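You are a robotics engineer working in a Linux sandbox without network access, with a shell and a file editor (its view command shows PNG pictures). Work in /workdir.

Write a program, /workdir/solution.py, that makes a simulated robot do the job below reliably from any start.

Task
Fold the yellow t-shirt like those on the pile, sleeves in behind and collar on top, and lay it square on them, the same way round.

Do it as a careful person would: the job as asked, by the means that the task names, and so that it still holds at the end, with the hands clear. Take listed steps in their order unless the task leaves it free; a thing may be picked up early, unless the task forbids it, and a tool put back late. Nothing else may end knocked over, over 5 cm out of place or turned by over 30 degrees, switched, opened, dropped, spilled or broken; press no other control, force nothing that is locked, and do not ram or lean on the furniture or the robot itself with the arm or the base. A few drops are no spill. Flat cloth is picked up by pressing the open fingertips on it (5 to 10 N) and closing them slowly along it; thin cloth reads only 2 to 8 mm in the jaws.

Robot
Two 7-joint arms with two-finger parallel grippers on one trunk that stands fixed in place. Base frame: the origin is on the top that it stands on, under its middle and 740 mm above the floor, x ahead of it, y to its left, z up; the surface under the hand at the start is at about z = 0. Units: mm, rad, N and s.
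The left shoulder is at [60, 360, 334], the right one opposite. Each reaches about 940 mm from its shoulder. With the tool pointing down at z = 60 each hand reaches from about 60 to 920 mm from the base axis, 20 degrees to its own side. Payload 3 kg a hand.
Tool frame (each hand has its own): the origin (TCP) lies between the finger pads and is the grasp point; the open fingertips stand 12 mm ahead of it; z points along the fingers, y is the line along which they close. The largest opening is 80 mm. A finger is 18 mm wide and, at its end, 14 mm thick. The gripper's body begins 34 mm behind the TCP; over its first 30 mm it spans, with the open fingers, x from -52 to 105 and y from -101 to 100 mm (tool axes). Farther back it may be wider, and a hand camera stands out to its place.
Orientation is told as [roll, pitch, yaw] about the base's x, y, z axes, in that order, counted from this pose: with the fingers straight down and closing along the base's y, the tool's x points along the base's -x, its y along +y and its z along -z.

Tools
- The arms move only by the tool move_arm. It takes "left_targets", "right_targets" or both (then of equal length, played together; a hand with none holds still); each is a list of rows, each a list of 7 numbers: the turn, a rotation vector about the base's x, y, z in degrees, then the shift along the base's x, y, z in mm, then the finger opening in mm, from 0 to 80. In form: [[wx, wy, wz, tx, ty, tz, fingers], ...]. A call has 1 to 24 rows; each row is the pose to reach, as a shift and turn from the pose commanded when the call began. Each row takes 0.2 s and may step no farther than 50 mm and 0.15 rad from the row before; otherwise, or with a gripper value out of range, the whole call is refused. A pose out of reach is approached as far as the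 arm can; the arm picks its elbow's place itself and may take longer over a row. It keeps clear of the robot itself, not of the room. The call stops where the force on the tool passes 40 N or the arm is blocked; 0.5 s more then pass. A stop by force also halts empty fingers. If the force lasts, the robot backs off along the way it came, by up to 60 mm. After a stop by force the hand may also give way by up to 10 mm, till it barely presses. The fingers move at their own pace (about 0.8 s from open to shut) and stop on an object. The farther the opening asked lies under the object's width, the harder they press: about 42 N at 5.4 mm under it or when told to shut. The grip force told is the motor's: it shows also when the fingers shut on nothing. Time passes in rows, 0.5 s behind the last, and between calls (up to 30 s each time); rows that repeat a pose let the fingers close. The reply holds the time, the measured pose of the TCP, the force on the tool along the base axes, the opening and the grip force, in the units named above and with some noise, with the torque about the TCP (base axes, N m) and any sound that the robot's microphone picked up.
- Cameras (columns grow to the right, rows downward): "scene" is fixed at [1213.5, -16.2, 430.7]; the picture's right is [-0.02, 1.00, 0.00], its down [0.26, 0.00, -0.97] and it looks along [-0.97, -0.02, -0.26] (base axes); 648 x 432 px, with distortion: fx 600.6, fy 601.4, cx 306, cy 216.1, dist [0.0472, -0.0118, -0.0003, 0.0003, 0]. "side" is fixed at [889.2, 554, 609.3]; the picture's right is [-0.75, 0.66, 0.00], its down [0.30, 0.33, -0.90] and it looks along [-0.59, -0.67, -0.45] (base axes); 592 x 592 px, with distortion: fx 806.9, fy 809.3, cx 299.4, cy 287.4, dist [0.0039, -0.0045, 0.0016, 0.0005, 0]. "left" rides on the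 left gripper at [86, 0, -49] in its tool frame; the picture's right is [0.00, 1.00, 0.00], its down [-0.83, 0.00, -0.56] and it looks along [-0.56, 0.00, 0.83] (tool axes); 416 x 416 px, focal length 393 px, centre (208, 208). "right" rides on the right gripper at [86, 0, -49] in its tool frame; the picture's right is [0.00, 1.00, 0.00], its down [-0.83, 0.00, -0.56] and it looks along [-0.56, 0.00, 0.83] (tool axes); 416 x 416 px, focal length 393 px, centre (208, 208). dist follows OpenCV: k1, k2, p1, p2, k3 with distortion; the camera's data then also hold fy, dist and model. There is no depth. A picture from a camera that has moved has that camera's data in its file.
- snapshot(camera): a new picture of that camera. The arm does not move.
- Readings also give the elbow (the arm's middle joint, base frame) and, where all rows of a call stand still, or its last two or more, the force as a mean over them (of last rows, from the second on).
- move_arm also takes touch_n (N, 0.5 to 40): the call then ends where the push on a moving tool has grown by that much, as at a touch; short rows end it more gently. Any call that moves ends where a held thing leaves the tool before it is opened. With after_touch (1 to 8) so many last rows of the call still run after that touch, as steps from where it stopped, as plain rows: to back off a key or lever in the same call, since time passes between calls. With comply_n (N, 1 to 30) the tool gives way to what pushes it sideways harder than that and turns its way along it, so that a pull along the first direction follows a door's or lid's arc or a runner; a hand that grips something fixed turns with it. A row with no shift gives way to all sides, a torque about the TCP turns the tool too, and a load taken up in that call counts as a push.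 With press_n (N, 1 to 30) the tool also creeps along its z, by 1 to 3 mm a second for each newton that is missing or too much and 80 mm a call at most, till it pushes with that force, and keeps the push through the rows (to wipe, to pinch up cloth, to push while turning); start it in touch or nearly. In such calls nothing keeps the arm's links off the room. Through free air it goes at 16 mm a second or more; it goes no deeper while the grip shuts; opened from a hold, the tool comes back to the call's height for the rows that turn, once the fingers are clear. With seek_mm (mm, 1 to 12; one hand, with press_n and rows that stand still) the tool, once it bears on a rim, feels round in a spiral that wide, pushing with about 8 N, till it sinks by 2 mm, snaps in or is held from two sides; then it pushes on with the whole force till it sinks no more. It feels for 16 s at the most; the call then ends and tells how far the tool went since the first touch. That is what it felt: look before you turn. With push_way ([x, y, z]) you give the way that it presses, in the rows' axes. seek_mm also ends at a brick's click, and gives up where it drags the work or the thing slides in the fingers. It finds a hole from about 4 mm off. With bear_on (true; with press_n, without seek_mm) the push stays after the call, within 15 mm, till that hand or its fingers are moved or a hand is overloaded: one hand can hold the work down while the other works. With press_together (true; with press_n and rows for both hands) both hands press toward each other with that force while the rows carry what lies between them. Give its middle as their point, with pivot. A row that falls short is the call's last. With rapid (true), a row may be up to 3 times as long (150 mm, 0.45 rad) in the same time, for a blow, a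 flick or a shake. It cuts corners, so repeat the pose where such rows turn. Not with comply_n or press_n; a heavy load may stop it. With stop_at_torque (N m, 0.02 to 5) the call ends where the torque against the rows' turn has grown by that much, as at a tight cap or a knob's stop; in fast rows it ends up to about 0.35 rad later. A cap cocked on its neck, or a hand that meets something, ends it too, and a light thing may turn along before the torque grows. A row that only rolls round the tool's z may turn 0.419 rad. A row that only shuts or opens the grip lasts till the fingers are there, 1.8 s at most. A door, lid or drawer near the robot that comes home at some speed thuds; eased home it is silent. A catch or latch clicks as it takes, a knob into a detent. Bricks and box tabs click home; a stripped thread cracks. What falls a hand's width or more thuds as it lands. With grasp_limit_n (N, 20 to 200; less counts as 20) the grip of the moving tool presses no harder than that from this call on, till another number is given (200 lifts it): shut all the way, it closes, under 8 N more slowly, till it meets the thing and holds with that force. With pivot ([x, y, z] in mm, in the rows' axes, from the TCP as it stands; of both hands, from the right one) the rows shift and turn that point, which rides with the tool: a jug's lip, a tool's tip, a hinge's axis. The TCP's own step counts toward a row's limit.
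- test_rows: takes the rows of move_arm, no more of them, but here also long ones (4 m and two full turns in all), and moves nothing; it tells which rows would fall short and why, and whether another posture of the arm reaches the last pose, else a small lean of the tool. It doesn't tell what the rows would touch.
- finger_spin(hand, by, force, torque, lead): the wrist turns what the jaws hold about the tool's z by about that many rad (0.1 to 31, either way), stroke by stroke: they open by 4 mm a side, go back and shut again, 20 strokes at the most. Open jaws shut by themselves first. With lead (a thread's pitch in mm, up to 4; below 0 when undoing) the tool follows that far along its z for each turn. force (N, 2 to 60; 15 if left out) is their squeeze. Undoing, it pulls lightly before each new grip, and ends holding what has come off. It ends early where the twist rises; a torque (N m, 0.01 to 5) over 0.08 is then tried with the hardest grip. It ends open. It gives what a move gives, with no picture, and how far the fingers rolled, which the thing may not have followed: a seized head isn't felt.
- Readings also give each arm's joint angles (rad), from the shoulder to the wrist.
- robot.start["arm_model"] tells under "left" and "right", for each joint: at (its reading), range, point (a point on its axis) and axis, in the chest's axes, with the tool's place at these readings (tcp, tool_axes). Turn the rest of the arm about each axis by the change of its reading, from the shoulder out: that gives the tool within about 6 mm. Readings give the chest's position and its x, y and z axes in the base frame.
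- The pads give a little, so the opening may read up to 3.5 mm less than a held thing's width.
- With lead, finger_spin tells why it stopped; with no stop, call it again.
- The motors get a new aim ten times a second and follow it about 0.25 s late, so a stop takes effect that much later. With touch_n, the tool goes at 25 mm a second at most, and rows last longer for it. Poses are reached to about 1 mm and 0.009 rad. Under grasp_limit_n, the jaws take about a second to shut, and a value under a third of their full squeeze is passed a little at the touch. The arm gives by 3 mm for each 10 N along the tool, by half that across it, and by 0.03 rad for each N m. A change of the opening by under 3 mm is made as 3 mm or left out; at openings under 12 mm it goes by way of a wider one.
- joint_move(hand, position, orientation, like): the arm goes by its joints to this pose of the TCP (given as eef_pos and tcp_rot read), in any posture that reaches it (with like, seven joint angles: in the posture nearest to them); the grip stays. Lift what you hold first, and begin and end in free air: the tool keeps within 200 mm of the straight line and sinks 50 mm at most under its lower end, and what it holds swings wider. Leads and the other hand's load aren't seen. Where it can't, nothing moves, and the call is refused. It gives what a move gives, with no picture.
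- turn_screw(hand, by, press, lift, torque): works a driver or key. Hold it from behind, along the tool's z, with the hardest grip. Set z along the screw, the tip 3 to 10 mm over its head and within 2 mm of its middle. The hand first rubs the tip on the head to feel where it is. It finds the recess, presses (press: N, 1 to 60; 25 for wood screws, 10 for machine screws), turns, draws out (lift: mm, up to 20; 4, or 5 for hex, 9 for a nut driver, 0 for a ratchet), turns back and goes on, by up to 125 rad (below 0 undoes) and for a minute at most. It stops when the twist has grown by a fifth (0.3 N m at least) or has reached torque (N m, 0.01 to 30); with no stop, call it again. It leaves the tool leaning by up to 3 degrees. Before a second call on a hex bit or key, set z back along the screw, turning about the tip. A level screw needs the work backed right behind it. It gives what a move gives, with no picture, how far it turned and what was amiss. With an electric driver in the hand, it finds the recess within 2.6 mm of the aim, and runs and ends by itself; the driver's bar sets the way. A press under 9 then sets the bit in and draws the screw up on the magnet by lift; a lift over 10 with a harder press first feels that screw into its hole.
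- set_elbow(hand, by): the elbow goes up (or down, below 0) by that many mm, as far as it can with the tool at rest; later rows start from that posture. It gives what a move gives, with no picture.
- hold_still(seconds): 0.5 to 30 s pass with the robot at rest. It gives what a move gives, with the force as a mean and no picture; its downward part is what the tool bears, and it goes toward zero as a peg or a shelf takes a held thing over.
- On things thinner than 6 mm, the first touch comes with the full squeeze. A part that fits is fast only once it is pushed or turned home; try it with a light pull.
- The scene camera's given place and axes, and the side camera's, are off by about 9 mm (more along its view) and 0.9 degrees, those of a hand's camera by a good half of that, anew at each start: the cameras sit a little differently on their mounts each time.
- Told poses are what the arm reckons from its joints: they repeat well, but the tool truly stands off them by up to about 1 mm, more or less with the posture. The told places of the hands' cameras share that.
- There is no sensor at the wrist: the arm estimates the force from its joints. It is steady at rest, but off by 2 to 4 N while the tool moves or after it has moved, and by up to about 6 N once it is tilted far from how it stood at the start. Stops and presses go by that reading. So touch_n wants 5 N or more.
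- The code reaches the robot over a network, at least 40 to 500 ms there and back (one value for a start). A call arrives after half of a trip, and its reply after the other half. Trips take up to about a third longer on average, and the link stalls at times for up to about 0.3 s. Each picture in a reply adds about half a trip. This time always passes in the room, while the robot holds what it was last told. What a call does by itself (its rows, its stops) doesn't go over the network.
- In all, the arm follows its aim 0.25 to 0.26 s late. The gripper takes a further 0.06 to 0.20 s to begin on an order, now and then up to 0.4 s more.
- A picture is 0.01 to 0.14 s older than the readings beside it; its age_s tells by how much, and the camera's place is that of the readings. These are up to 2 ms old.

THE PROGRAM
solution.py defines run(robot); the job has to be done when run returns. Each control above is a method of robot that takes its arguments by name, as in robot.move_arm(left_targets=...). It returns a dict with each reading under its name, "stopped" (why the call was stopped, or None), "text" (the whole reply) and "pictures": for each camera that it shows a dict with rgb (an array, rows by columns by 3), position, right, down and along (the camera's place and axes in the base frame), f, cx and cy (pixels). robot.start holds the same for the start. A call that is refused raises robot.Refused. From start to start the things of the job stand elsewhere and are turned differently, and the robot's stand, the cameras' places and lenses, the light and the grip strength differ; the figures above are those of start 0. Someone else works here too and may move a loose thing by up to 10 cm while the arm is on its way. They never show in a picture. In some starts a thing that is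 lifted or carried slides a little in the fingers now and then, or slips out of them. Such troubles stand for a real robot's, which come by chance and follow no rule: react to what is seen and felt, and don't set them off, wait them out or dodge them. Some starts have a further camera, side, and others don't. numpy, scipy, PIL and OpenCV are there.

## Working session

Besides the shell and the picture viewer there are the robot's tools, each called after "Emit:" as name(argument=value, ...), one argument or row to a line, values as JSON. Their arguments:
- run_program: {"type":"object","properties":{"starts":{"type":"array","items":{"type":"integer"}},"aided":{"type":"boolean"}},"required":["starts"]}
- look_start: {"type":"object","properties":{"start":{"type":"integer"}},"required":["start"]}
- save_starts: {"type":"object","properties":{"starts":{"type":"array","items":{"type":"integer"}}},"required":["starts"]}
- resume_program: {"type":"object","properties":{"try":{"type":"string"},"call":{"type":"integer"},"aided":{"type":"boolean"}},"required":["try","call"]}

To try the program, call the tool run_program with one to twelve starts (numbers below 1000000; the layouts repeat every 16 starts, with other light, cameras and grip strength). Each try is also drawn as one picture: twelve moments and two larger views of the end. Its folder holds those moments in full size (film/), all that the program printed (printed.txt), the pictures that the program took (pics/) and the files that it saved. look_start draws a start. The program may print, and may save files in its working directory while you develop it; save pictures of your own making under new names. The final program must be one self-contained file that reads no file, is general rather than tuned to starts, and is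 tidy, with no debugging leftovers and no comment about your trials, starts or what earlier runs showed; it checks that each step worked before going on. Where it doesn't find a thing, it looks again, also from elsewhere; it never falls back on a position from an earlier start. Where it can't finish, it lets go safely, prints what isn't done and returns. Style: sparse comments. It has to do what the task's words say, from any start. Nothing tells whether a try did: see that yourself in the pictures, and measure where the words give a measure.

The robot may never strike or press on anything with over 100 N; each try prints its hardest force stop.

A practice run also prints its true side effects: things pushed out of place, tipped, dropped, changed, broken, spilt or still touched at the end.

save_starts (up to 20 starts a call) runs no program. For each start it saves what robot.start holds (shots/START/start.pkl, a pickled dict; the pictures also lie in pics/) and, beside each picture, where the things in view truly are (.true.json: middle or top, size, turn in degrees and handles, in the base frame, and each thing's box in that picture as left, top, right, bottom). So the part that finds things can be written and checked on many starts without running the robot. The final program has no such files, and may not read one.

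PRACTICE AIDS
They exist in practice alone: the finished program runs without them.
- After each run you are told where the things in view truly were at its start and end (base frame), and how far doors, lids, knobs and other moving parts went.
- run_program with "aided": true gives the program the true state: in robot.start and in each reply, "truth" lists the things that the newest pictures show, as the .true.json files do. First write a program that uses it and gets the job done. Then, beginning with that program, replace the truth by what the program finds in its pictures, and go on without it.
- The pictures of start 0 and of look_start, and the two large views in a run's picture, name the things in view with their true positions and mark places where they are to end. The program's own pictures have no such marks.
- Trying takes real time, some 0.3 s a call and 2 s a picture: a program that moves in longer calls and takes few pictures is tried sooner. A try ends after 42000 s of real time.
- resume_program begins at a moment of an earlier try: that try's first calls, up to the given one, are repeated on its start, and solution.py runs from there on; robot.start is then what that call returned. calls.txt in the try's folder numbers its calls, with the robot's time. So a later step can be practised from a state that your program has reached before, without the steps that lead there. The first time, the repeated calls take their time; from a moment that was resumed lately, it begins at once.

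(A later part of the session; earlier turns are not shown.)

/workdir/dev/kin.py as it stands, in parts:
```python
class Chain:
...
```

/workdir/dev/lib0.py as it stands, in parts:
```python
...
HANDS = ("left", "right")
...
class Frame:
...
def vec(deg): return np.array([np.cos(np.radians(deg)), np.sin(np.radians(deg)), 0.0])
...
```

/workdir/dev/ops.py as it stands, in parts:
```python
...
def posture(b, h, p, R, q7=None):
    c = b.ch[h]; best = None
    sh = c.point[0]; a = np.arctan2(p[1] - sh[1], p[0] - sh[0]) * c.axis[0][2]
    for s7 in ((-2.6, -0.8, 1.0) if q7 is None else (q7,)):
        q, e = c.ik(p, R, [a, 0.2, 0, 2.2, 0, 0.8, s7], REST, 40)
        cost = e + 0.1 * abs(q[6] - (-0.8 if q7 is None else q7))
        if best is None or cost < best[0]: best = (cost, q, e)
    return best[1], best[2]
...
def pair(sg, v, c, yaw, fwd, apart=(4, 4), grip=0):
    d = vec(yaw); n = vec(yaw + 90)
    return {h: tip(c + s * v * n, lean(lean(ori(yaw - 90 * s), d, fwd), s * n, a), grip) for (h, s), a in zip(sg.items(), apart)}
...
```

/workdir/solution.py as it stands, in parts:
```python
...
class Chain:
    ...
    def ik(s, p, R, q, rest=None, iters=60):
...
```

```bash
cd /workdir && ls shots/12/pics; python3 - <<'E'
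import json,glob
for f in glob.glob('/workdir/shots/12/pics/*.true.json'):
    d=json.load(open(f)); print(f,[ (t['name'],t.get('centre')) for t in (d['things'] if isinstance(d,dict) else d)])
E
cat > dev/arm.py <<'E'
import numpy as np
from scipy.spatial.transform import Rotation as Rot
class Arm:
    def __init__(s, start, hand):
        m = start["arm_model"][hand]
        c, A = np.array(start["chest position"], float), np.array(start["chest axes"], float).T
        s.at, s.range = np.array(m["at"]), np.array(m["range"])
        s.point = np.array(m["point"]) @ A.T + c
        s.axis = np.array(m["axis"]) @ A.T
        s.axis /= np.linalg.norm(s.axis, axis=1)[:, None]
        s.tcp = A @ m["tcp"] + c
        s.tool = Rot.from_matrix(A @ np.array(m["tool_axes"]).T).as_matrix()
        s.K = np.array([np.cross(np.eye(3), a) for a in s.axis]); s.KK = s.K @ s.K
        S, U, E, W = s.point[[0, 2, 3, 4]]
        side = s.axis * -np.sign(S[1])
        u = (U - S) / np.linalg.norm(U - S)
        f = s.axis[4] * np.sign(s.axis[4] @ (W - E))
        (x, y, z), p = s.tool.T, s.tcp
        b = [(0, S - [0, 0, h], r) for h, r in ((300, 85), (220, 66), (140, 62), (70, 66))]
        b += [(0, S + side[1] * k, 60) for k in (-72, 0, 72)]
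        b += [(1, S + u * 70 + side[1] * 45, 60), (1, S + u * 150, 60), (2, S + u * 220, 58)]
        b += [(2, E + side[3] * k, 58) for k in (-55, 0, 55)]
        b += [(3, W - f * 320 - side[3] * 25, 58)]
        b += [(4, W - f * a + side[5] * k, r) for a, k, r in ((260, 0, 58), (200, 12, 58), (150, 55, 44), (100, 82, 36), (50, 88, 40), (0, 80, 53), (0, 0, 56))]
        b += [(6, p - z * k, 48) for k in (245, 195, 140)] + [(6, p - z * 125 + y * k, 30) for k in (-62, 62)]
        b += [(6, p - z * 68 + y * k, 36) for k in (-72, -24, 24, 72)]
        b += [(6, p - z * 55 - x * 30, 24), (6, p - z * 49 + x * 86, 24), (6, p - z * 72 + x * 48, 18)]
        s.link = np.array([k[0] for k in b]); s.ball = np.array([k[1] for k in b]); s.radius = np.array([k[2] for k in b], float)
    def links(s, q):
        d = q - s.at
        Rs = np.eye(3) + np.sin(d)[..., None, None] * s.K + (1 - np.cos(d))[..., None, None] * s.KK
        R, t = np.empty_like(Rs), np.empty(q.shape + (3,))
        pts = np.empty_like(t)
        Ri, ti = np.eye(3), np.zeros(3)
        for i in range(7):
            pts[..., i, :] = Ri @ s.point[i] + ti
            Ri = Ri @ Rs[..., i, :, :]
            ti = pts[..., i, :] - Ri @ s.point[i]
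            R[..., i, :, :], t[..., i, :] = Ri, ti
        return R, t, pts
    def fk(s, q):
        R, t, pts = s.links(q)
        return R[..., 6, :, :] @ s.tcp + t[..., 6, :], R[..., 6, :, :] @ s.tool, pts, np.einsum("...ijk,ik->...ij", R, s.axis)
    def balls(s, q):
        R, t, _ = s.links(q)
        return np.einsum("...ijk,ik->...ij", R[..., s.link, :, :], s.ball) + t[..., s.link, :]
E
cat > dev/t7.py <<'E'
import sys; sys.path.insert(0,'dev')
exec(open('dev/lib0.py').read()); exec(open('dev/kin.py').read()); exec(open('dev/ops.py').read())
from arm import Arm
from scipy.optimize import least_squares
np.set_printoptions(precision=1,suppress=True,linewidth=170)
s=pickle.load(open(f'shots/6/start.pkl','rb')); A={h:Arm(s,h) for h in HANDS}
class B: ch={h:Chain(s,h) for h in HANDS}
PILES={0:(476,-429,10),1:(279,-448,0),2:(491,-379,68),3:(402,322,157),4:(279,-441,32),5:(316,-510,-22),6:(391,-389,13),7:(340,-435,22),8:(430,268,174),9:(440,273,173),10:(253,-545,-25),11:(285,-442,28),13:(467,-354,-35),14:(325,-410,24),15:(344,-564,40)}
def solve(P,sv,z,f0,wf,sl,v=70):
    sg={'left':sl,'right':-sl}
    ref=pair(sg,v,P(sv,0,z),P.yaw,f0,(6,6))
    def parts(x):
        out={}
        for i,h in enumerate(HANDS):
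            q=x[7*i:7*i+7]; p,R,pts,ax=A[h].fk(q)
            e=p+12*R[:,2]-P(sv,sg[h]*v,z); rv=np.degrees(Rot.from_matrix(ref[h][1].T@R).as_rotvec())
            out[h]=(e,rv*[sg[h],1,1],A[h].balls(q),q)
        D=np.linalg.norm(out['left'][2][:,None]-out['right'][2],axis=2)-A['left'].radius[:,None]-A['right'].radius
        own=min((np.linalg.norm(out[h][2][21:,None]-out[h][2][:10],axis=2)-A[h].radius[21:,None]-A[h].radius[:10]).min() for h in HANDS)
        post=min((np.linalg.norm(out[h][2][:,:2],axis=1)-A[h].radius-20).min() for h in HANDS)
        low=min((out[h][2][21:,2]-A[h].radius[21:]).min() for h in HANDS)
        return out,D,own,post,low
    def res(x):
        out,D,own,post,low=parts(x); r=[]
        for h in HANDS:
            e,rv,_,q=out[h]; r+=[*(e/1.5),rv[0]*wf,rv[1]/12,rv[2]/6,q[2]*1.0]
        return np.r_[r,np.maximum(0,15-D).max(1)/2,max(0,15-own)/2,max(0,15-post)/2,max(0,45-low)/2]
    x0=np.concatenate([posture(B,h,*ref[h][:2])[0] for h in HANDS])
    lo=np.tile(A['left'].range[:,0]+0.08,2); hi=np.tile(A['left'].range[:,1]-0.08,2); lo[[3,10]]=0.6
    r=least_squares(res,np.clip(x0,lo+1e-3,hi-1e-3),bounds=(lo,hi),max_nfev=60)
    out,D,own,post,low=parts(r.x)
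    return r.cost,' '.join(f"{h[0]} e{np.linalg.norm(out[h][0]):.0f} rv{out[h][1]} q3 {out[h][3][2]:.1f} q4 {out[h][3][3]:.1f}" for h in HANDS)+f" gap {D.min():.0f} own {own:.0f} post {post:.0f} low {low:.0f}"
if __name__=='__main__':
  for k,(x,y,a) in PILES.items():
    P=Frame((x,y),vec(a)); sl=1 if P.n[1]>0 else -1
    for sv,z,f0,wf in ((-80,195,30,1/20),(48,60,15,1/8)):
        c,t=solve(P,sv,z,f0,wf,sl); print(k,sv,'cost %.1f'%c,t)
E
time python3 dev/t7.py
```

```text
000_left.json
000_left.png
000_left.true.json
000_right.json
000_right.png
000_right.true.json
000_scene.json
000_scene.png
000_scene.true.json
000_side.json
000_side.png
000_side.true.json
/workdir/shots/12/pics/000_side.true.json [('yellow t-shirt', [296.0, -41.0, 2.0])]
/workdir/shots/12/pics/000_scene.true.json [('yellow t-shirt', [296.0, -41.0, 2.0])]
/workdir/shots/12/pics/000_right.true.json [('yellow t-shirt', [296.0, -41.0, 2.0])]
/workdir/shots/12/pics/000_left.true.json [('yellow t-shirt', [296.0, -41.0, 2.0])]
0 -80 cost 0.1 l e0 rv[ 1.3 -4.4 -0. ] q3 0.2 q4 0.6 r e0 rv[-2.5 -2.2 -0. ] q3 -0.0 q4 2.4 gap 15 own 267 post 121 low 189
0 48 cost 0.6 l e0 rv[ -3.2 -12.3  -0.1] q3 0.1 q4 0.6 r e0 rv[-0.  0.  0.] q3 0.0 q4 2.2 gap 29 own 349 post 140 low 66
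1 -80 cost 0.1 l e0 rv[ 3.4 -3.  -0. ] q3 0.1 q4 1.2 r e0 rv[-2.5 -2.8 -0. ] q3 -0.2 q4 2.9 gap 15 own 89 post 55 low 185
1 48 cost 0.2 l e0 rv[ 0.8 -5.3  0. ] q3 0.0 q4 1.1 r e0 rv[-0.1 -3.6  0. ] q3 0.1 q4 2.8 gap 15 own 179 post 72 low 77
2 -80 cost 0.5 l e0 rv[ 7.2 -6.9 -0.1] q3 0.2 q4 1.3 r e0 rv[-8.3 -5.8 -0.1] q3 0.0 q4 2.2 gap 15 own 379 post 100 low 178
2 48 cost 0.3 l e0 rv[-0.5 -6.4 -0. ] q3 -0.0 q4 1.5 r e0 rv[-0.4 -6.4  0. ] q3 -0.2 q4 2.1 gap 15 own 407 post 100 low 75
3 -80 cost 0.1 l e0 rv[-2.4 -3.  -0. ] q3 -0.0 q4 2.7 r e0 rv[-1.4 -2.8  0. ] q3 -0.0 q4 1.7 gap 15 own 247 post 101 low 194
3 48 cost 0.0 l e0 rv[ 0.4 -1.8 -0. ] q3 -0.0 q4 2.8 r e0 rv[ 0.2 -2.1  0. ] q3 -0.0 q4 1.7 gap 15 own 152 post 58 low 81
4 -80 cost 0.4 l e0 rv[15.3 -1.4 -0. ] q3 0.2 q4 1.4 r e0 rv[-6.  -4.5 -0.1] q3 -0.0 q4 2.9 gap 15 own 163 post 56 low 164
4 48 cost 0.2 l e0 rv[ 0.2 -5.4  0. ] q3 0.1 q4 1.5 r e0 rv[-0.  -6.2  0. ] q3 -0.0 q4 2.7 gap 15 own 208 post 57 low 76
5 -80 cost 0.4 l e0 rv[-14.   -7.4   0.1] q3 0.0 q4 0.6 r e0 rv[ 0.2 -1.5  0. ] q3 -0.1 q4 2.8 gap 15 own 130 post 49 low 192
5 48 cost 6.2 l e1 rv[-22.5 -24.8  -1.1] q3 0.2 q4 0.6 r e0 rv[ 0. -0. -0.] q3 -0.0 q4 2.6 gap 69 own 218 post 77 low 45
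6 -80 cost 0.1 l e0 rv[ 3.3 -2.4 -0. ] q3 0.0 q4 1.4 r e0 rv[-2.9 -2.1 -0. ] q3 -0.1 q4 2.7 gap 15 own 173 post 88 low 186
6 48 cost 0.1 l e0 rv[ 0.8 -3.6  0. ] q3 0.0 q4 1.3 r e0 rv[-0.3 -1.8  0. ] q3 0.2 q4 2.5 gap 15 own 263 post 115 low 80
7 -80 cost 0.2 l e0 rv[ 7.3 -3.6 -0. ] q3 -0.0 q4 1.3 r e0 rv[-5.  -3.1 -0. ] q3 -0.2 q4 2.8 gap 15 own 168 post 54 low 178
7 48 cost 0.2 l e0 rv[ 0.5 -5.4  0. ] q3 0.0 q4 1.3 r e0 rv[-0.  -5.1  0. ] q3 0.1 q4 2.6 gap 15 own 248 post 78 low 77
8 -80 cost 0.2 l e0 rv[-0.3  4.1  0. ] q3 -0.4 q4 2.8 r e0 rv[-2.1 -0.3 -0. ] q3 -0.2 q4 1.8 gap 15 own 214 post 111 low 193
8 48 cost 0.0 l e0 rv[ 0.8 -1.7 -0. ] q3 0.0 q4 2.8 r e0 rv[ 0.2 -2.2  0. ] q3 -0.0 q4 2.0 gap 15 own 133 post 100 low 81
9 -80 cost 0.3 l e0 rv[-0.4  4.3  0. ] q3 -0.6 q4 2.8 r e0 rv[-3.  -0.5 -0. ] q3 -0.3 q4 1.8 gap 15 own 213 post 102 low 193
9 48 cost 0.0 l e0 rv[-0.1 -0.1  0. ] q3 -0.0 q4 3.0 r e0 rv[-0. -0. -0.] q3 -0.0 q4 1.9 gap 46 own 145 post 97 low 82
10 -80 cost 0.9 l e0 rv[-15.4 -11.8   0.3] q3 0.1 q4 0.6 r e0 rv[-1.2  0.8  0. ] q3 -0.4 q4 2.9 gap 15 own 97 post 28 low 194
10 48 cost 11.7 l e1 rv[-34.  -24.1   1.9] q3 0.1 q4 0.6 r e0 rv[-0.  0.  0.] q3 0.0 q4 2.7 gap 28 own 203 post 38 low 44
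11 -80 cost 0.3 l e0 rv[11.4 -2.9 -0.1] q3 0.2 q4 1.4 r e0 rv[-5.9 -4.9 -0.1] q3 -0.1 q4 2.9 gap 15 own 159 post 60 low 171
11 48 cost 0.2 l e0 rv[ 0.2 -5.5  0. ] q3 0.0 q4 1.5 r e0 rv[-0. -6.  0.] q3 0.0 q4 2.7 gap 15 own 211 post 49 low 76
13 -80 cost 0.2 l e0 rv[-4.9 -3.7  0. ] q3 0.2 q4 0.6 r e0 rv[ 4.8 -3.5  0. ] q3 -0.1 q4 2.7 gap 15 own 181 post 151 low 183
13 48 cost 3.7 l e0 rv[-20.  -12.1  -0.7] q3 0.1 q4 0.6 r e0 rv[0. 0. 0.] q3 0.0 q4 2.5 gap 27 own 264 post 157 low 67
14 -80 cost 0.2 l e0 rv[ 7.  -3.3 -0. ] q3 -0.0 q4 1.5 r e0 rv[-4.8 -2.6 -0. ] q3 -0.2 q4 2.8 gap 15 own 142 post 54 low 179
14 48 cost 0.2 l e0 rv[ 0.6 -5.4  0. ] q3 -0.0 q4 1.5 r e0 rv[-0.  -4.9  0. ] q3 0.1 q4 2.6 gap 15 own 227 post 70 low 77
15 -80 cost 6.2 l e1 rv[ 32.3 -26.4  -1.3] q3 1.0 q4 0.6 r e0 rv[-3.9 -2.2  0. ] q3 1.9 q4 2.5 gap 15 own 245 post 55 low 125
15 48 cost 0.9 l e0 rv[  2.1 -15.6   0.1] q3 0.1 q4 0.6 r e0 rv[-0.  0.  0.] q3 -0.0 q4 2.5 gap 24 own 316 post 45 low 59
real	0m8.001s
user	0m8.057s
sys	0m0.060s
```

```bash
mkdir -p /workdir/src && cd /workdir && cat > src/a_geometry.py <<'E'
"""Folds the yellow t-shirt and lays it on the pile.

Both sides are folded onto the back, the collar end is folded down over the hem, and
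the packet is carried to the pile by its collar end. Lengths are mm, angles degrees.
"""
import itertools
from collections import namedtuple

import cv2
import numpy as np
from scipy.optimize import least_squares
from scipy.spatial.transform import Rotation

HANDS = ("left", "right")
UP = np.array([0.0, 0.0, 1.0])
DOWNWARD = np.diag([-1.0, 1.0, -1.0])
TIP = 12.0
OPEN = 80.0


class Trouble(Exception):
    """A step could not be done."""


def heading(angle):
    return np.array([np.cos(np.radians(angle)), np.sin(np.radians(angle)), 0.0])


def bearing(vector):
    return float(np.degrees(np.arctan2(vector[1], vector[0])))


def wrapped(angle):
    return (angle + 180.0) % 360.0 - 180.0


def turned(rot, axis, angle):
    return Rotation.from_rotvec(axis * np.radians(angle)).as_matrix() @ rot


def upright(yaw):
    return turned(DOWNWARD, UP, yaw)


def leaned(rot, way, angle):
    """Tips the wrist toward the bearing `way`."""
    return turned(rot, heading(way + 90), angle)


def steps(count):
    return np.arange(1, count + 1) / count


def other(hand):
    return HANDS[hand == "left"]


class Frame:
    """A place on the table: u runs along yaw, v to the left of it."""

    def __init__(self, origin, yaw):
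        self.origin = np.array([origin[0], origin[1], 0.0])
        self.yaw = float(yaw)
        self.axes = np.array([heading(yaw), heading(yaw + 90)])

    def at(self, u, v=0.0, z=0.0):
        return self.origin + u * self.axes[0] + v * self.axes[1] + z * UP

    def world(self, points):
        return self.origin[:2] + np.asarray(points) @ self.axes[:, :2]

    def local(self, points):
        return (np.asarray(points)[..., :2] - self.origin[:2]) @ self.axes[:, :2].T

    def toward(self, goal, part):
        return Frame(self.origin + (goal.origin - self.origin) * part, self.yaw + (goal.yaw - self.yaw) * part)


class Box(namedtuple("Box", "frame half top")):
    def distance(self, points):
        """Signed distance in plan, negative inside."""
        excess = np.abs(self.frame.local(points)) - self.half
        return np.linalg.norm(np.maximum(excess, 0), axis=-1) + np.minimum(excess.max(-1), 0)
E
cat > src/b_planner.py <<'E'


# Arm model and planning

# give: how far the fingertips may stray in plan, and the tool turn about its x, y and z
Goal = namedtuple("Goal", "tip rot grip give")
EXACT = (1.0, 2.0, 5.0, 3.0)
LOOSE = (1.0, 15.0, 12.0, 6.0)
SWEEP = (5.0, 8.0, 12.0, 8.0)
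HOVER = 240.0
CHAIR_TOP = 230.0
UPPER_ARM, WRIST = 10, 21


class Arm:
    """Kinematics of one arm, with its links covered by balls."""

    def __init__(self, start, hand):
        model = start["arm_model"][hand]
        chest, axes = np.array(start["chest position"], float), np.array(start["chest axes"], float)
        self.zero = np.array(model["at"])
        self.low, self.high = np.array(model["range"]).T + [[0.12], [-0.12]]
        self.low[3], self.high[3], self.high[5] = 0.62, self.high[3] + 0.06, 2.7
        self.point = np.array(model["point"]) @ axes + chest
        self.axis = np.array(model["axis"]) @ axes
        self.axis /= np.linalg.norm(self.axis, axis=1)[:, None]
        self.tool = Rotation.from_matrix((np.array(model["tool_axes"]) @ axes).T).as_matrix()
        self.cross = np.array([np.cross(np.eye(3), axis) for axis in self.axis])
        self.cross2 = self.cross @ self.cross
        self.shoulder, upper, elbow, wrist = self.point[[0, 2, 3, 4]]
        self.mirror = -np.sign(self.shoulder[1])
        inward = self.axis * self.mirror
        up = (upper - self.shoulder) / np.linalg.norm(upper - self.shoulder)
        back = self.axis[4] * np.sign(self.axis[4] @ (elbow - wrist))
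        tcp = np.array(model["tcp"]) @ axes + chest
        balls = [(0, self.shoulder - UP * h, r) for h, r in ((300, 85), (220, 66), (140, 62), (70, 66))]
        balls += [(0, self.shoulder + inward[1] * k, 60) for k in (-72, 0, 72)]
        balls += [(1, self.shoulder + up * h + inward[1] * k, 60) for h, k in ((70, 45), (150, 0), (220, 0))]
        balls += [(2, elbow + inward[3] * k, 58) for k in (-55, 0, 55)]
        balls += [(3, wrist + back * 320 - inward[3] * 25, 58)]
        balls += [(4, wrist + back * h + inward[5] * k, r) for h, k, r in (
            (260, 0, 58), (200, 12, 58), (150, 55, 44), (100, 82, 36), (50, 88, 40), (0, 80, 53), (0, 0, 56))]
        balls += [(6, tcp + self.tool @ ball[:3], ball[3]) for ball in (
            (0, 0, -245, 48), (0, 0, -195, 48), (0, 0, -140, 48), (0, -62, -125, 30), (0, 62, -125, 30),
            (0, -72, -70, 35), (0, -24, -70, 35), (0, 24, -70, 35), (0, 72, -70, 35),
            (0, -90, -45, 13), (0, 90, -45, 13), (-30, 0, -57, 24), (86, 0, -51, 24), (48, 0, -72, 18))]
        self.link, self.ball, self.radius = map(np.array, zip(*balls))
        self.tip = tcp + self.tool[:, 2] * TIP

    def pose(self, joints):
        """Fingertip, tool axes and ball centres for rows of joint angles."""
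        change = (joints - self.zero)[..., None, None]
        turns = np.eye(3) + np.sin(change) * self.cross + (1 - np.cos(change)) * self.cross2
        shifts = np.empty(joints.shape + (3,))
        rot, shift = np.eye(3), np.zeros(3)
        for i in range(7):
            pivot = rot @ self.point[i] + shift
            rot = rot @ turns[:, i]
            shift = pivot - rot @ self.point[i]
            turns[:, i], shifts[:, i] = rot, shift
        balls = (turns[:, self.link] @ self.ball[..., None])[..., 0] + shifts[:, self.link]
        return rot @ self.tip + shift, rot @ self.tool, balls

    def idle_way(self, joints):
        """The joint motion that leaves the tool where it is."""
        tip, rot, _ = self.pose(joints + np.vstack([np.zeros(7), 1e-4 * np.eye(7)]))
        return np.linalg.svd(np.c_[(tip[1:] - tip[0]) / 1000, (rot[1:] - rot[0]).reshape(7, 9)].T)[2][-1]

    def swivel(self, balls):
        """How far the elbow stands outward of the upright plane through shoulder and wrist."""
        elbow, wrist = balls[:, UPPER_ARM + 1] - self.shoulder, balls[:, WRIST - 1] - self.shoulder
        return self.mirror * (elbow[:, 0] * wrist[:, 1] - elbow[:, 1] * wrist[:, 0]) / np.hypot(*wrist.T[:2])

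    def guess(self, goal):
        way = bearing(goal.tip - 200 * goal.rot[:, 2] - self.shoulder)
        roll = self.mirror * (way - bearing(goal.rot[:, 1]) + 90)
        return np.radians([self.mirror * way, 15, 0, 125, 0, 40, wrapped(roll + 45) - 45])


def short_of(gap, wanted, scale):
    return np.maximum(wanted - gap, 0) / scale


class Planner:
    """Bends rows of goals so that the arms reach them and keep clear of everything."""

    def __init__(self, start):
        self.arms = {hand: Arm(start, hand) for hand in HANDS}
        self.table = self.pile = None

    def crowding(self, hand, balls, others):
        radius = self.arms[hand].radius
        gap = np.linalg.norm(balls[:, :, None] - others[:, None], axis=-1) - radius[:, None] - radius
        own = np.linalg.norm(balls[:, WRIST:, None] - balls[:, None, :UPPER_ARM], axis=-1)
        own -= radius[WRIST:, None] + radius[:UPPER_ARM]
        balls, radius = balls[:, UPPER_ARM:], radius[UPPER_ARM:]
        bottom = balls[..., 2] - radius
        mast = np.linalg.norm(balls[..., :2], axis=-1) - radius
        faults = [short_of(gap.min(2), 24, 6), short_of(own.min(2), 25, 6), short_of(bottom, 6, 2),
                  short_of(np.minimum(mast - 22, np.maximum(mast - 75, bottom - 130)), 22, 6)]
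        if self.pile:
            beside = self.pile.distance(balls) - radius
            faults.append(short_of(np.maximum(beside - 10, bottom - self.pile.top), 8, 3))
        if self.table:
            inside = -self.table.distance(balls) - radius
            faults.append(short_of(np.maximum(inside, bottom - CHAIR_TOP), 0, 8))
        return np.hstack(faults)

    def solve(self, row, joints, swivels=None):
        """One row, by the least joint motion as the robot does it, or with given elbow swivels."""
        hands, count = list(row), 7 * len(row)
        still = {hand: self.arms[hand].pose(joints[hand][None])[2] for hand in HANDS if hand not in row}
        idle = {hand: self.arms[hand].idle_way(joints[hand]) for hand in hands}

        def faults(batch):
            balls, parts = dict(still), []
            for i, hand in enumerate(hands):
                arm, goal, q = self.arms[hand], row[hand], batch[:, 7 * i:7 * i + 7]
                tip, rot, balls[hand] = arm.pose(q)
                if swivels:
                    posture = (arm.swivel(balls[hand]) - swivels[hand]) / 40
                else:
                    posture = (q - joints[hand]) @ idle[hand] / 0.004
                parts += [(tip - goal.tip) / (goal.give[0], goal.give[0], 1.0),
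                          Rotation.from_matrix(goal.rot.T @ rot).as_rotvec(degrees=True) / goal.give[1:],
                          posture[:, None], short_of(np.minimum(q - arm.low, arm.high - q), 0, 0.02)]
            return np.hstack(parts + [self.crowding(hand, balls[hand], balls[other(hand)]) for hand in hands])

        q = np.concatenate([joints[hand] for hand in hands])
        for _ in range(25 if swivels else 10):
            found = faults(q + np.vstack([np.zeros(count), 1e-5 * np.eye(count)]))
            slope = (found[1:] - found[0]) / 1e-5
            step = np.linalg.solve(slope @ slope.T + 5 * np.eye(count), -slope @ found[0])
            step *= min(1, 0.5 / (np.abs(step).max() + 1e-9))
            tries = q + np.outer((1, 0.5, 0.2, 0.05, 0), step)
            costs = (faults(tries) ** 2).sum(1)
            q, cost = tries[costs.argmin()], costs.min()
            if costs[-1] - cost < 0.02 or cost < 0.01:
                break
        return {**joints, **dict(zip(hands, q.reshape(-1, 7)))}, cost

    def follow(self, rows, joints, limit=np.inf):
        """The postures along the rows, and the cost of the worst."""
        postures, worst = [], 0.0
        for row in rows:
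            joints, cost = self.solve(row, joints)
            postures.append(joints)
            worst = max(worst, cost)
            if worst > limit:
                break
        return postures, worst

    def posture(self, row, joints, swivels=None):
        guess = {**joints, **{hand: self.arms[hand].guess(goal) for hand, goal in row.items()}}
        return self.solve(row, guess, swivels or dict.fromkeys(row, 0.0))

    def rehearse(self, rows, joints, limit, choices=((0, 0), (70, 70))):
        """Cost of the rows, and the posture above the first row that they are best begun from."""
        best = None
        for choice in choices:
            first, cost = self.posture(rows[0], joints, dict(zip(HANDS, choice)))
            if cost < limit:
                cost = max(cost, self.follow(rows[1:], first, limit)[1])
            if cost < limit:
                above, rise_cost = self.follow(rise(rows[0]), first, limit)
                if rise_cost < limit:
                    limit, best = max(cost, rise_cost), above[-1]
            if best and limit < 1.5:
                break
        return (limit if best else np.inf), best


def rise(row):
    low = min(goal.tip[2] for goal in row.values())
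    return [{hand: goal._replace(tip=goal.tip + UP * (HOVER - low) * t, give=LOOSE if t > 0.2 else goal.give)
             for hand, goal in row.items()} for t in (0.12, 0.3, 0.48, 0.66, 0.84, 1)]
E
cat > src/c_driver.py <<'E'


# Moving the robot

class Driver:
    def __init__(self, robot):
        self.robot = robot
        self.reading = robot.start
        self.planner = Planner(robot.start)
        self.grip = {hand: float(np.clip(robot.start[hand + "_opening"], 0, OPEN)) for hand in HANDS}
        self.rest = self.joints()
        for hand, side in zip(HANDS, (1, -1)):
            goal = Goal(np.array([400.0, 430.0 * side, 340.0]), upright(0), OPEN, LOOSE)
            self.rest = self.planner.posture({hand: goal}, self.rest)[0]

    def joints(self):
        return {hand: np.array(self.reading[hand + "_joint angles"], float) for hand in HANDS}

    def opening(self, hand):
        return self.reading[hand + "_opening"]

    def now(self, hand):
        rot = Rotation.from_euler("xyz", self.reading[hand + "_tcp_rot"]).as_matrix() @ DOWNWARD
        return Goal(np.array(self.reading[hand + "_eef_pos"]) + TIP * rot[:, 2], rot, self.grip[hand], LOOSE)

    def reached(self, hand, joints, grip):
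        tip, rot, _ = self.planner.arms[hand].pose(joints[hand][None])
        return Goal(tip[0], rot[0], grip, LOOSE)

    def move(self, rows, press=None):
        """Plays the rows and tells whether they ran to their end. A press keeps the height it finds."""
        hands = list(rows[0])
        if press:
            drop = {hand: UP * (self.now(hand).tip - rows[0][hand].tip)[2] for hand in hands}
            rows = [{hand: row[hand]._replace(tip=row[hand].tip + drop[hand]) for hand in hands} for row in rows]
        postures = self.planner.follow(rows, self.joints())[0]
        path = [{hand: self.now(hand) for hand in hands}]
        for row, joints in zip(rows, postures):
            path += between(path[-1], {hand: self.reached(hand, joints, row[hand].grip) for hand in hands})
        for i in range(1, len(path), 24):
            targets = {}
            for hand in hands:
                origin = self.now(hand)
                if press:
                    origin.tip[2] = path[i - 1][hand].tip[2]
                targets[hand + "_targets"] = [relative(origin, row[hand]) for row in path[i:i + 24]]
                self.grip[hand] = targets[hand + "_targets"][-1][6]
            self.reading = self.robot.move_arm(**targets, **({"press_n": press} if press else {}))
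            if self.reading["stopped"]:
                return False
        return True

    def set_grips(self, grips):
        if any(abs(self.opening(hand) - grip) > 2 for hand, grip in grips.items()):
            self.reading = self.robot.move_arm(
                **{hand + "_targets": [[0.0] * 6 + [float(grip)]] for hand, grip in grips.items()})
        self.grip.update(grips)

    def fly(self, hand, joints):
        if np.abs(self.joints()[hand] - joints[hand]).max() < 0.1 and joints is self.rest:
            return True
        goal = self.reached(hand, joints, OPEN)
        try:
            self.reading = self.robot.joint_move(
                hand=hand, position=(goal.tip - TIP * goal.rot[:, 2]).tolist(), like=joints[hand].tolist(),
                orientation=Rotation.from_matrix(goal.rot @ DOWNWARD).as_euler("xyz").tolist())
        except self.robot.Refused:
            return False
        return not self.reading["stopped"]

    def park(self, hands=HANDS):
        waiting = [hand for hand in hands if not self.fly(hand, self.rest)]
        if not all(self.fly(hand, self.rest) for hand in waiting):
            raise Trouble("an arm finds no way back")

    def go_to(self, joints, hands):
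        """Brings the hands to a posture in free air; a hand that is not needed is parked."""
        self.park([hand for hand in HANDS if hand not in hands])
        if len(hands) == 2:
            hands = sorted(hands, key=lambda hand: abs(self.now(hand).tip[1]))
        for order in (hands, hands, hands[::-1]):
            if all(self.fly(hand, joints) for hand in order):
                return
            self.park()
        raise Trouble("an arm finds no way to its place")


def relative(origin, goal):
    shift = goal.tip - origin.tip - TIP * (goal.rot[:, 2] - origin.rot[:, 2])
    turn = Rotation.from_matrix(goal.rot @ origin.rot.T).as_rotvec(degrees=True)
    return [*turn.tolist(), *shift.tolist(), float(goal.grip)]


def between(row, goal):
    """Rows from one row to the next, none longer than the robot takes."""
    turns = {hand: Rotation.from_matrix(goal[hand].rot @ row[hand].rot.T).as_rotvec() for hand in goal}
    count = max(max(np.linalg.norm(goal[hand].tip - row[hand].tip) / 46, np.linalg.norm(turns[hand]) / 0.142)
                for hand in goal)
    return [{hand: goal[hand]._replace(tip=row[hand].tip + (goal[hand].tip - row[hand].tip) * t,
                                       rot=Rotation.from_rotvec(turns[hand] * t).as_matrix() @ row[hand].rot)
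             for hand in goal} for t in steps(int(count) + 1)]
E
cat > dev/s1.py <<'E'

CAMERA_PLACE = np.array([86.0, 0.0, -49.0])
def view_goal(target, height, yaw):
    rot = leaned(upright(yaw), yaw, 34.3)
    return Goal(np.array([target[0], target[1], height]) - rot @ (CAMERA_PLACE - UP * TIP), rot, OPEN, (15.0, 3.0, 3.0, 10.0))
def run(robot):
    d = Driver(robot); out = []
    d.park()
    def look(hand, target, height, roll):
        arm = d.planner.arms[hand]
        yaw = bearing(np.array(target) - arm.shoulder[:2]) - arm.mirror * roll
        q, cost = d.planner.posture({hand: view_goal(target, height, yaw)}, d.rest)
        d.go_to(q, [hand])
        p = robot.snapshot(camera=hand)["pictures"][hand]
        out.append((hand, target, height, roll, round(cost, 1), d.now(hand), dict(p)))
    import pickle
    for hand, s in zip(HANDS, (1, -1)):
        look(hand, (440, 400 * s), 720, 0)
        look(hand, (480, 0), 720, 0)
    tr = robot.start["truth"]; tr = tr["things"] if isinstance(tr, dict) else tr
    c = [t for t in tr if "yellow" in t["name"]][0]["centre"][:2]
    pile = [t for t in tr if "folded" in t["name"]]
    pile = pile[0]["centre"][:2] if pile else (280, -520)
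    hand = HANDS[pile[1] < 0]
    for off, height, roll in (((30, 0), 600, -140), ((0, 40), 560, -45), ((0, -40), 600, 50)):
        look(hand, np.add(c, off), height, roll)
    for off, roll in (((0, 0), 0), ((110, 0), 0)):
        look(hand, np.add(pile, off), 450, roll)
    tr2 = robot.snapshot(camera=hand)["truth"]
    pickle.dump(([(a, b, c, d, e, tuple(f), g) for a, b, c, d, e, f, g in out], tr, tr2), open("views.pkl", "wb"))
E
cat src/a_geometry.py src/b_planner.py src/c_driver.py dev/s1.py > solution.py; cat > dev/t8.py <<'E'
import pickle,time
exec(open('solution.py').read())
np.set_printoptions(precision=2,suppress=True,linewidth=170)
class R: start=pickle.load(open('shots/6/start.pkl','rb'))
d=Driver(R); print(d.rest)
for hand,target,height in (('left',(440,400),720),('left',(480,0),720),('right',(440,-400),720),('right',(290,0),600),('right',(430,0),600),('right',(253,-545),450),('right',(279,-448),450),('left',(402,322),450)):
    for roll in (-140,-45,0,50):
        arm=d.planner.arms[hand]; yaw = bearing(np.array(target) - arm.shoulder[:2]) - arm.mirror * roll
        t=time.time(); q,c=d.planner.posture({hand:view_goal(target,height,yaw)},d.rest); print(hand,target,roll,'%.1f'%c,q[hand],'%.2fs'%(time.time()-t))
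D=pickle.load(open('runs/011_start22/ik.pkl','rb'))
print(np.max([np.linalg.norm(d.planner.arms['left'].pose(np.array([x['q1']]))[0][0]-x['pose'][0]-12*x['pose'][1][:,2]) for x in D]))
E
python3 dev/t8.py
```

```text
{'left': array([-0.2 , -0.66,  0.  ,  2.63, -0.  ,  1.16, -0.2 ]), 'right': array([-0.2 , -0.66, -0.  ,  2.63, -0.  ,  1.16, -0.2 ])}
left (440, 400) -140 0.0 [ 0.26 -0.78  0.    2.14 -0.52  1.47 -2.11] 0.00s
left (440, 400) -45 0.0 [ 0.15  0.01  0.02  1.26 -0.4   2.36 -0.72] 0.00s
left (440, 400) 0 0.0 [-0.1   0.21 -0.    0.95 -0.    2.57 -0.  ] 0.01s
left (440, 400) 50 0.0 [-0.38 -0.02 -0.02  1.31  0.43  2.32  0.79] 0.00s
left (480, 0) -140 0.0 [ 0.92 -0.31  0.    1.8  -0.48  1.29 -2.18] 0.01s
left (480, 0) -45 28.4 [ 0.99  0.48 -0.12  0.62 -0.48  2.37 -0.9 ] 0.01s
left (480, 0) 0 59.1 [ 0.71  0.42 -0.    0.61  0.    2.44 -0.  ] 0.01s
left (480, 0) 50 23.5 [0.41 0.48 0.11 0.62 0.52 2.35 0.99] 0.01s
right (440, -400) -140 0.0 [ 0.26 -0.78 -0.    2.14 -0.52  1.47 -2.11] 0.00s
right (440, -400) -45 0.0 [ 0.15  0.02  0.02  1.26 -0.4   2.36 -0.72] 0.00s
right (440, -400) 0 0.0 [-0.1   0.21 -0.    0.95 -0.    2.57 -0.  ] 0.01s
right (440, -400) 50 0.0 [-0.38 -0.02 -0.02  1.31  0.43  2.32  0.79] 0.00s
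right (290, 0) -140 0.0 [ 1.27 -0.74 -0.    2.43 -0.54  1.15 -2.02] 0.00s
right (290, 0) -45 0.0 [ 1.24  0.02 -0.01  1.57 -0.34  2.05 -0.63] 0.00s
right (290, 0) 0 0.0 [ 1.    0.17  0.    1.36 -0.    2.21 -0.  ] 0.00s
right (290, 0) 50 0.0 [ 0.74 -0.01  0.01  1.62  0.37  2.01  0.7 ] 0.00s
right (430, 0) -140 0.0 [ 0.97 -0.47 -0.    2.23 -0.54  1.04 -2.04] 0.00s
right (430, 0) -45 0.0 [ 0.99  0.35 -0.02  1.13 -0.37  2.15 -0.71] 0.00s
right (430, 0) 0 0.1 [ 0.77  0.64  0.    0.62 -0.    2.47 -0.  ] 0.01s
right (430, 0) 50 0.0 [0.53 0.31 0.02 1.2  0.4  2.09 0.77] 0.00s
right (253, -545) -140 2.4 [-0.17 -1.27 -0.02  2.99 -0.6   1.34 -1.73] 0.01s
right (253, -545) -45 0.0 [-0.47 -0.45 -0.    2.43 -0.27  1.7  -0.45] 0.00s
right (253, -545) 0 0.0 [-0.76 -0.35 -0.    2.33 -0.    1.76  0.  ] 0.00s
right (253, -545) 50 0.0 [-1.09 -0.48 -0.    2.46  0.3   1.68  0.5 ] 0.00s
right (279, -448) -140 4.5 [ 0.39 -1.36 -0.02  3.   -0.59  1.53 -1.62] 0.01s
right (279, -448) -45 0.0 [-0.06 -0.55  0.    2.51 -0.26  1.72 -0.43] 0.00s
right (279, -448) 0 0.0 [-0.38 -0.45 -0.    2.42 -0.    1.77  0.  ] 0.00s
right (279, -448) 50 0.0 [-0.74 -0.58 -0.    2.53  0.28  1.71  0.48] 0.00s
left (402, 322) -140 0.0 [ 0.43 -1.04 -0.    2.94 -0.61  0.99 -1.84] 0.00s
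left (402, 322) -45 0.0 [ 0.37 -0.22 -0.01  2.22 -0.3   1.67 -0.48] 0.00s
left (402, 322) 0 0.0 [ 0.11 -0.11  0.    2.09 -0.    1.76 -0.  ] 0.00s
left (402, 322) 50 0.0 [-0.18 -0.25  0.01  2.25  0.33  1.65  0.54] 0.00s
1.6256009923455086
```

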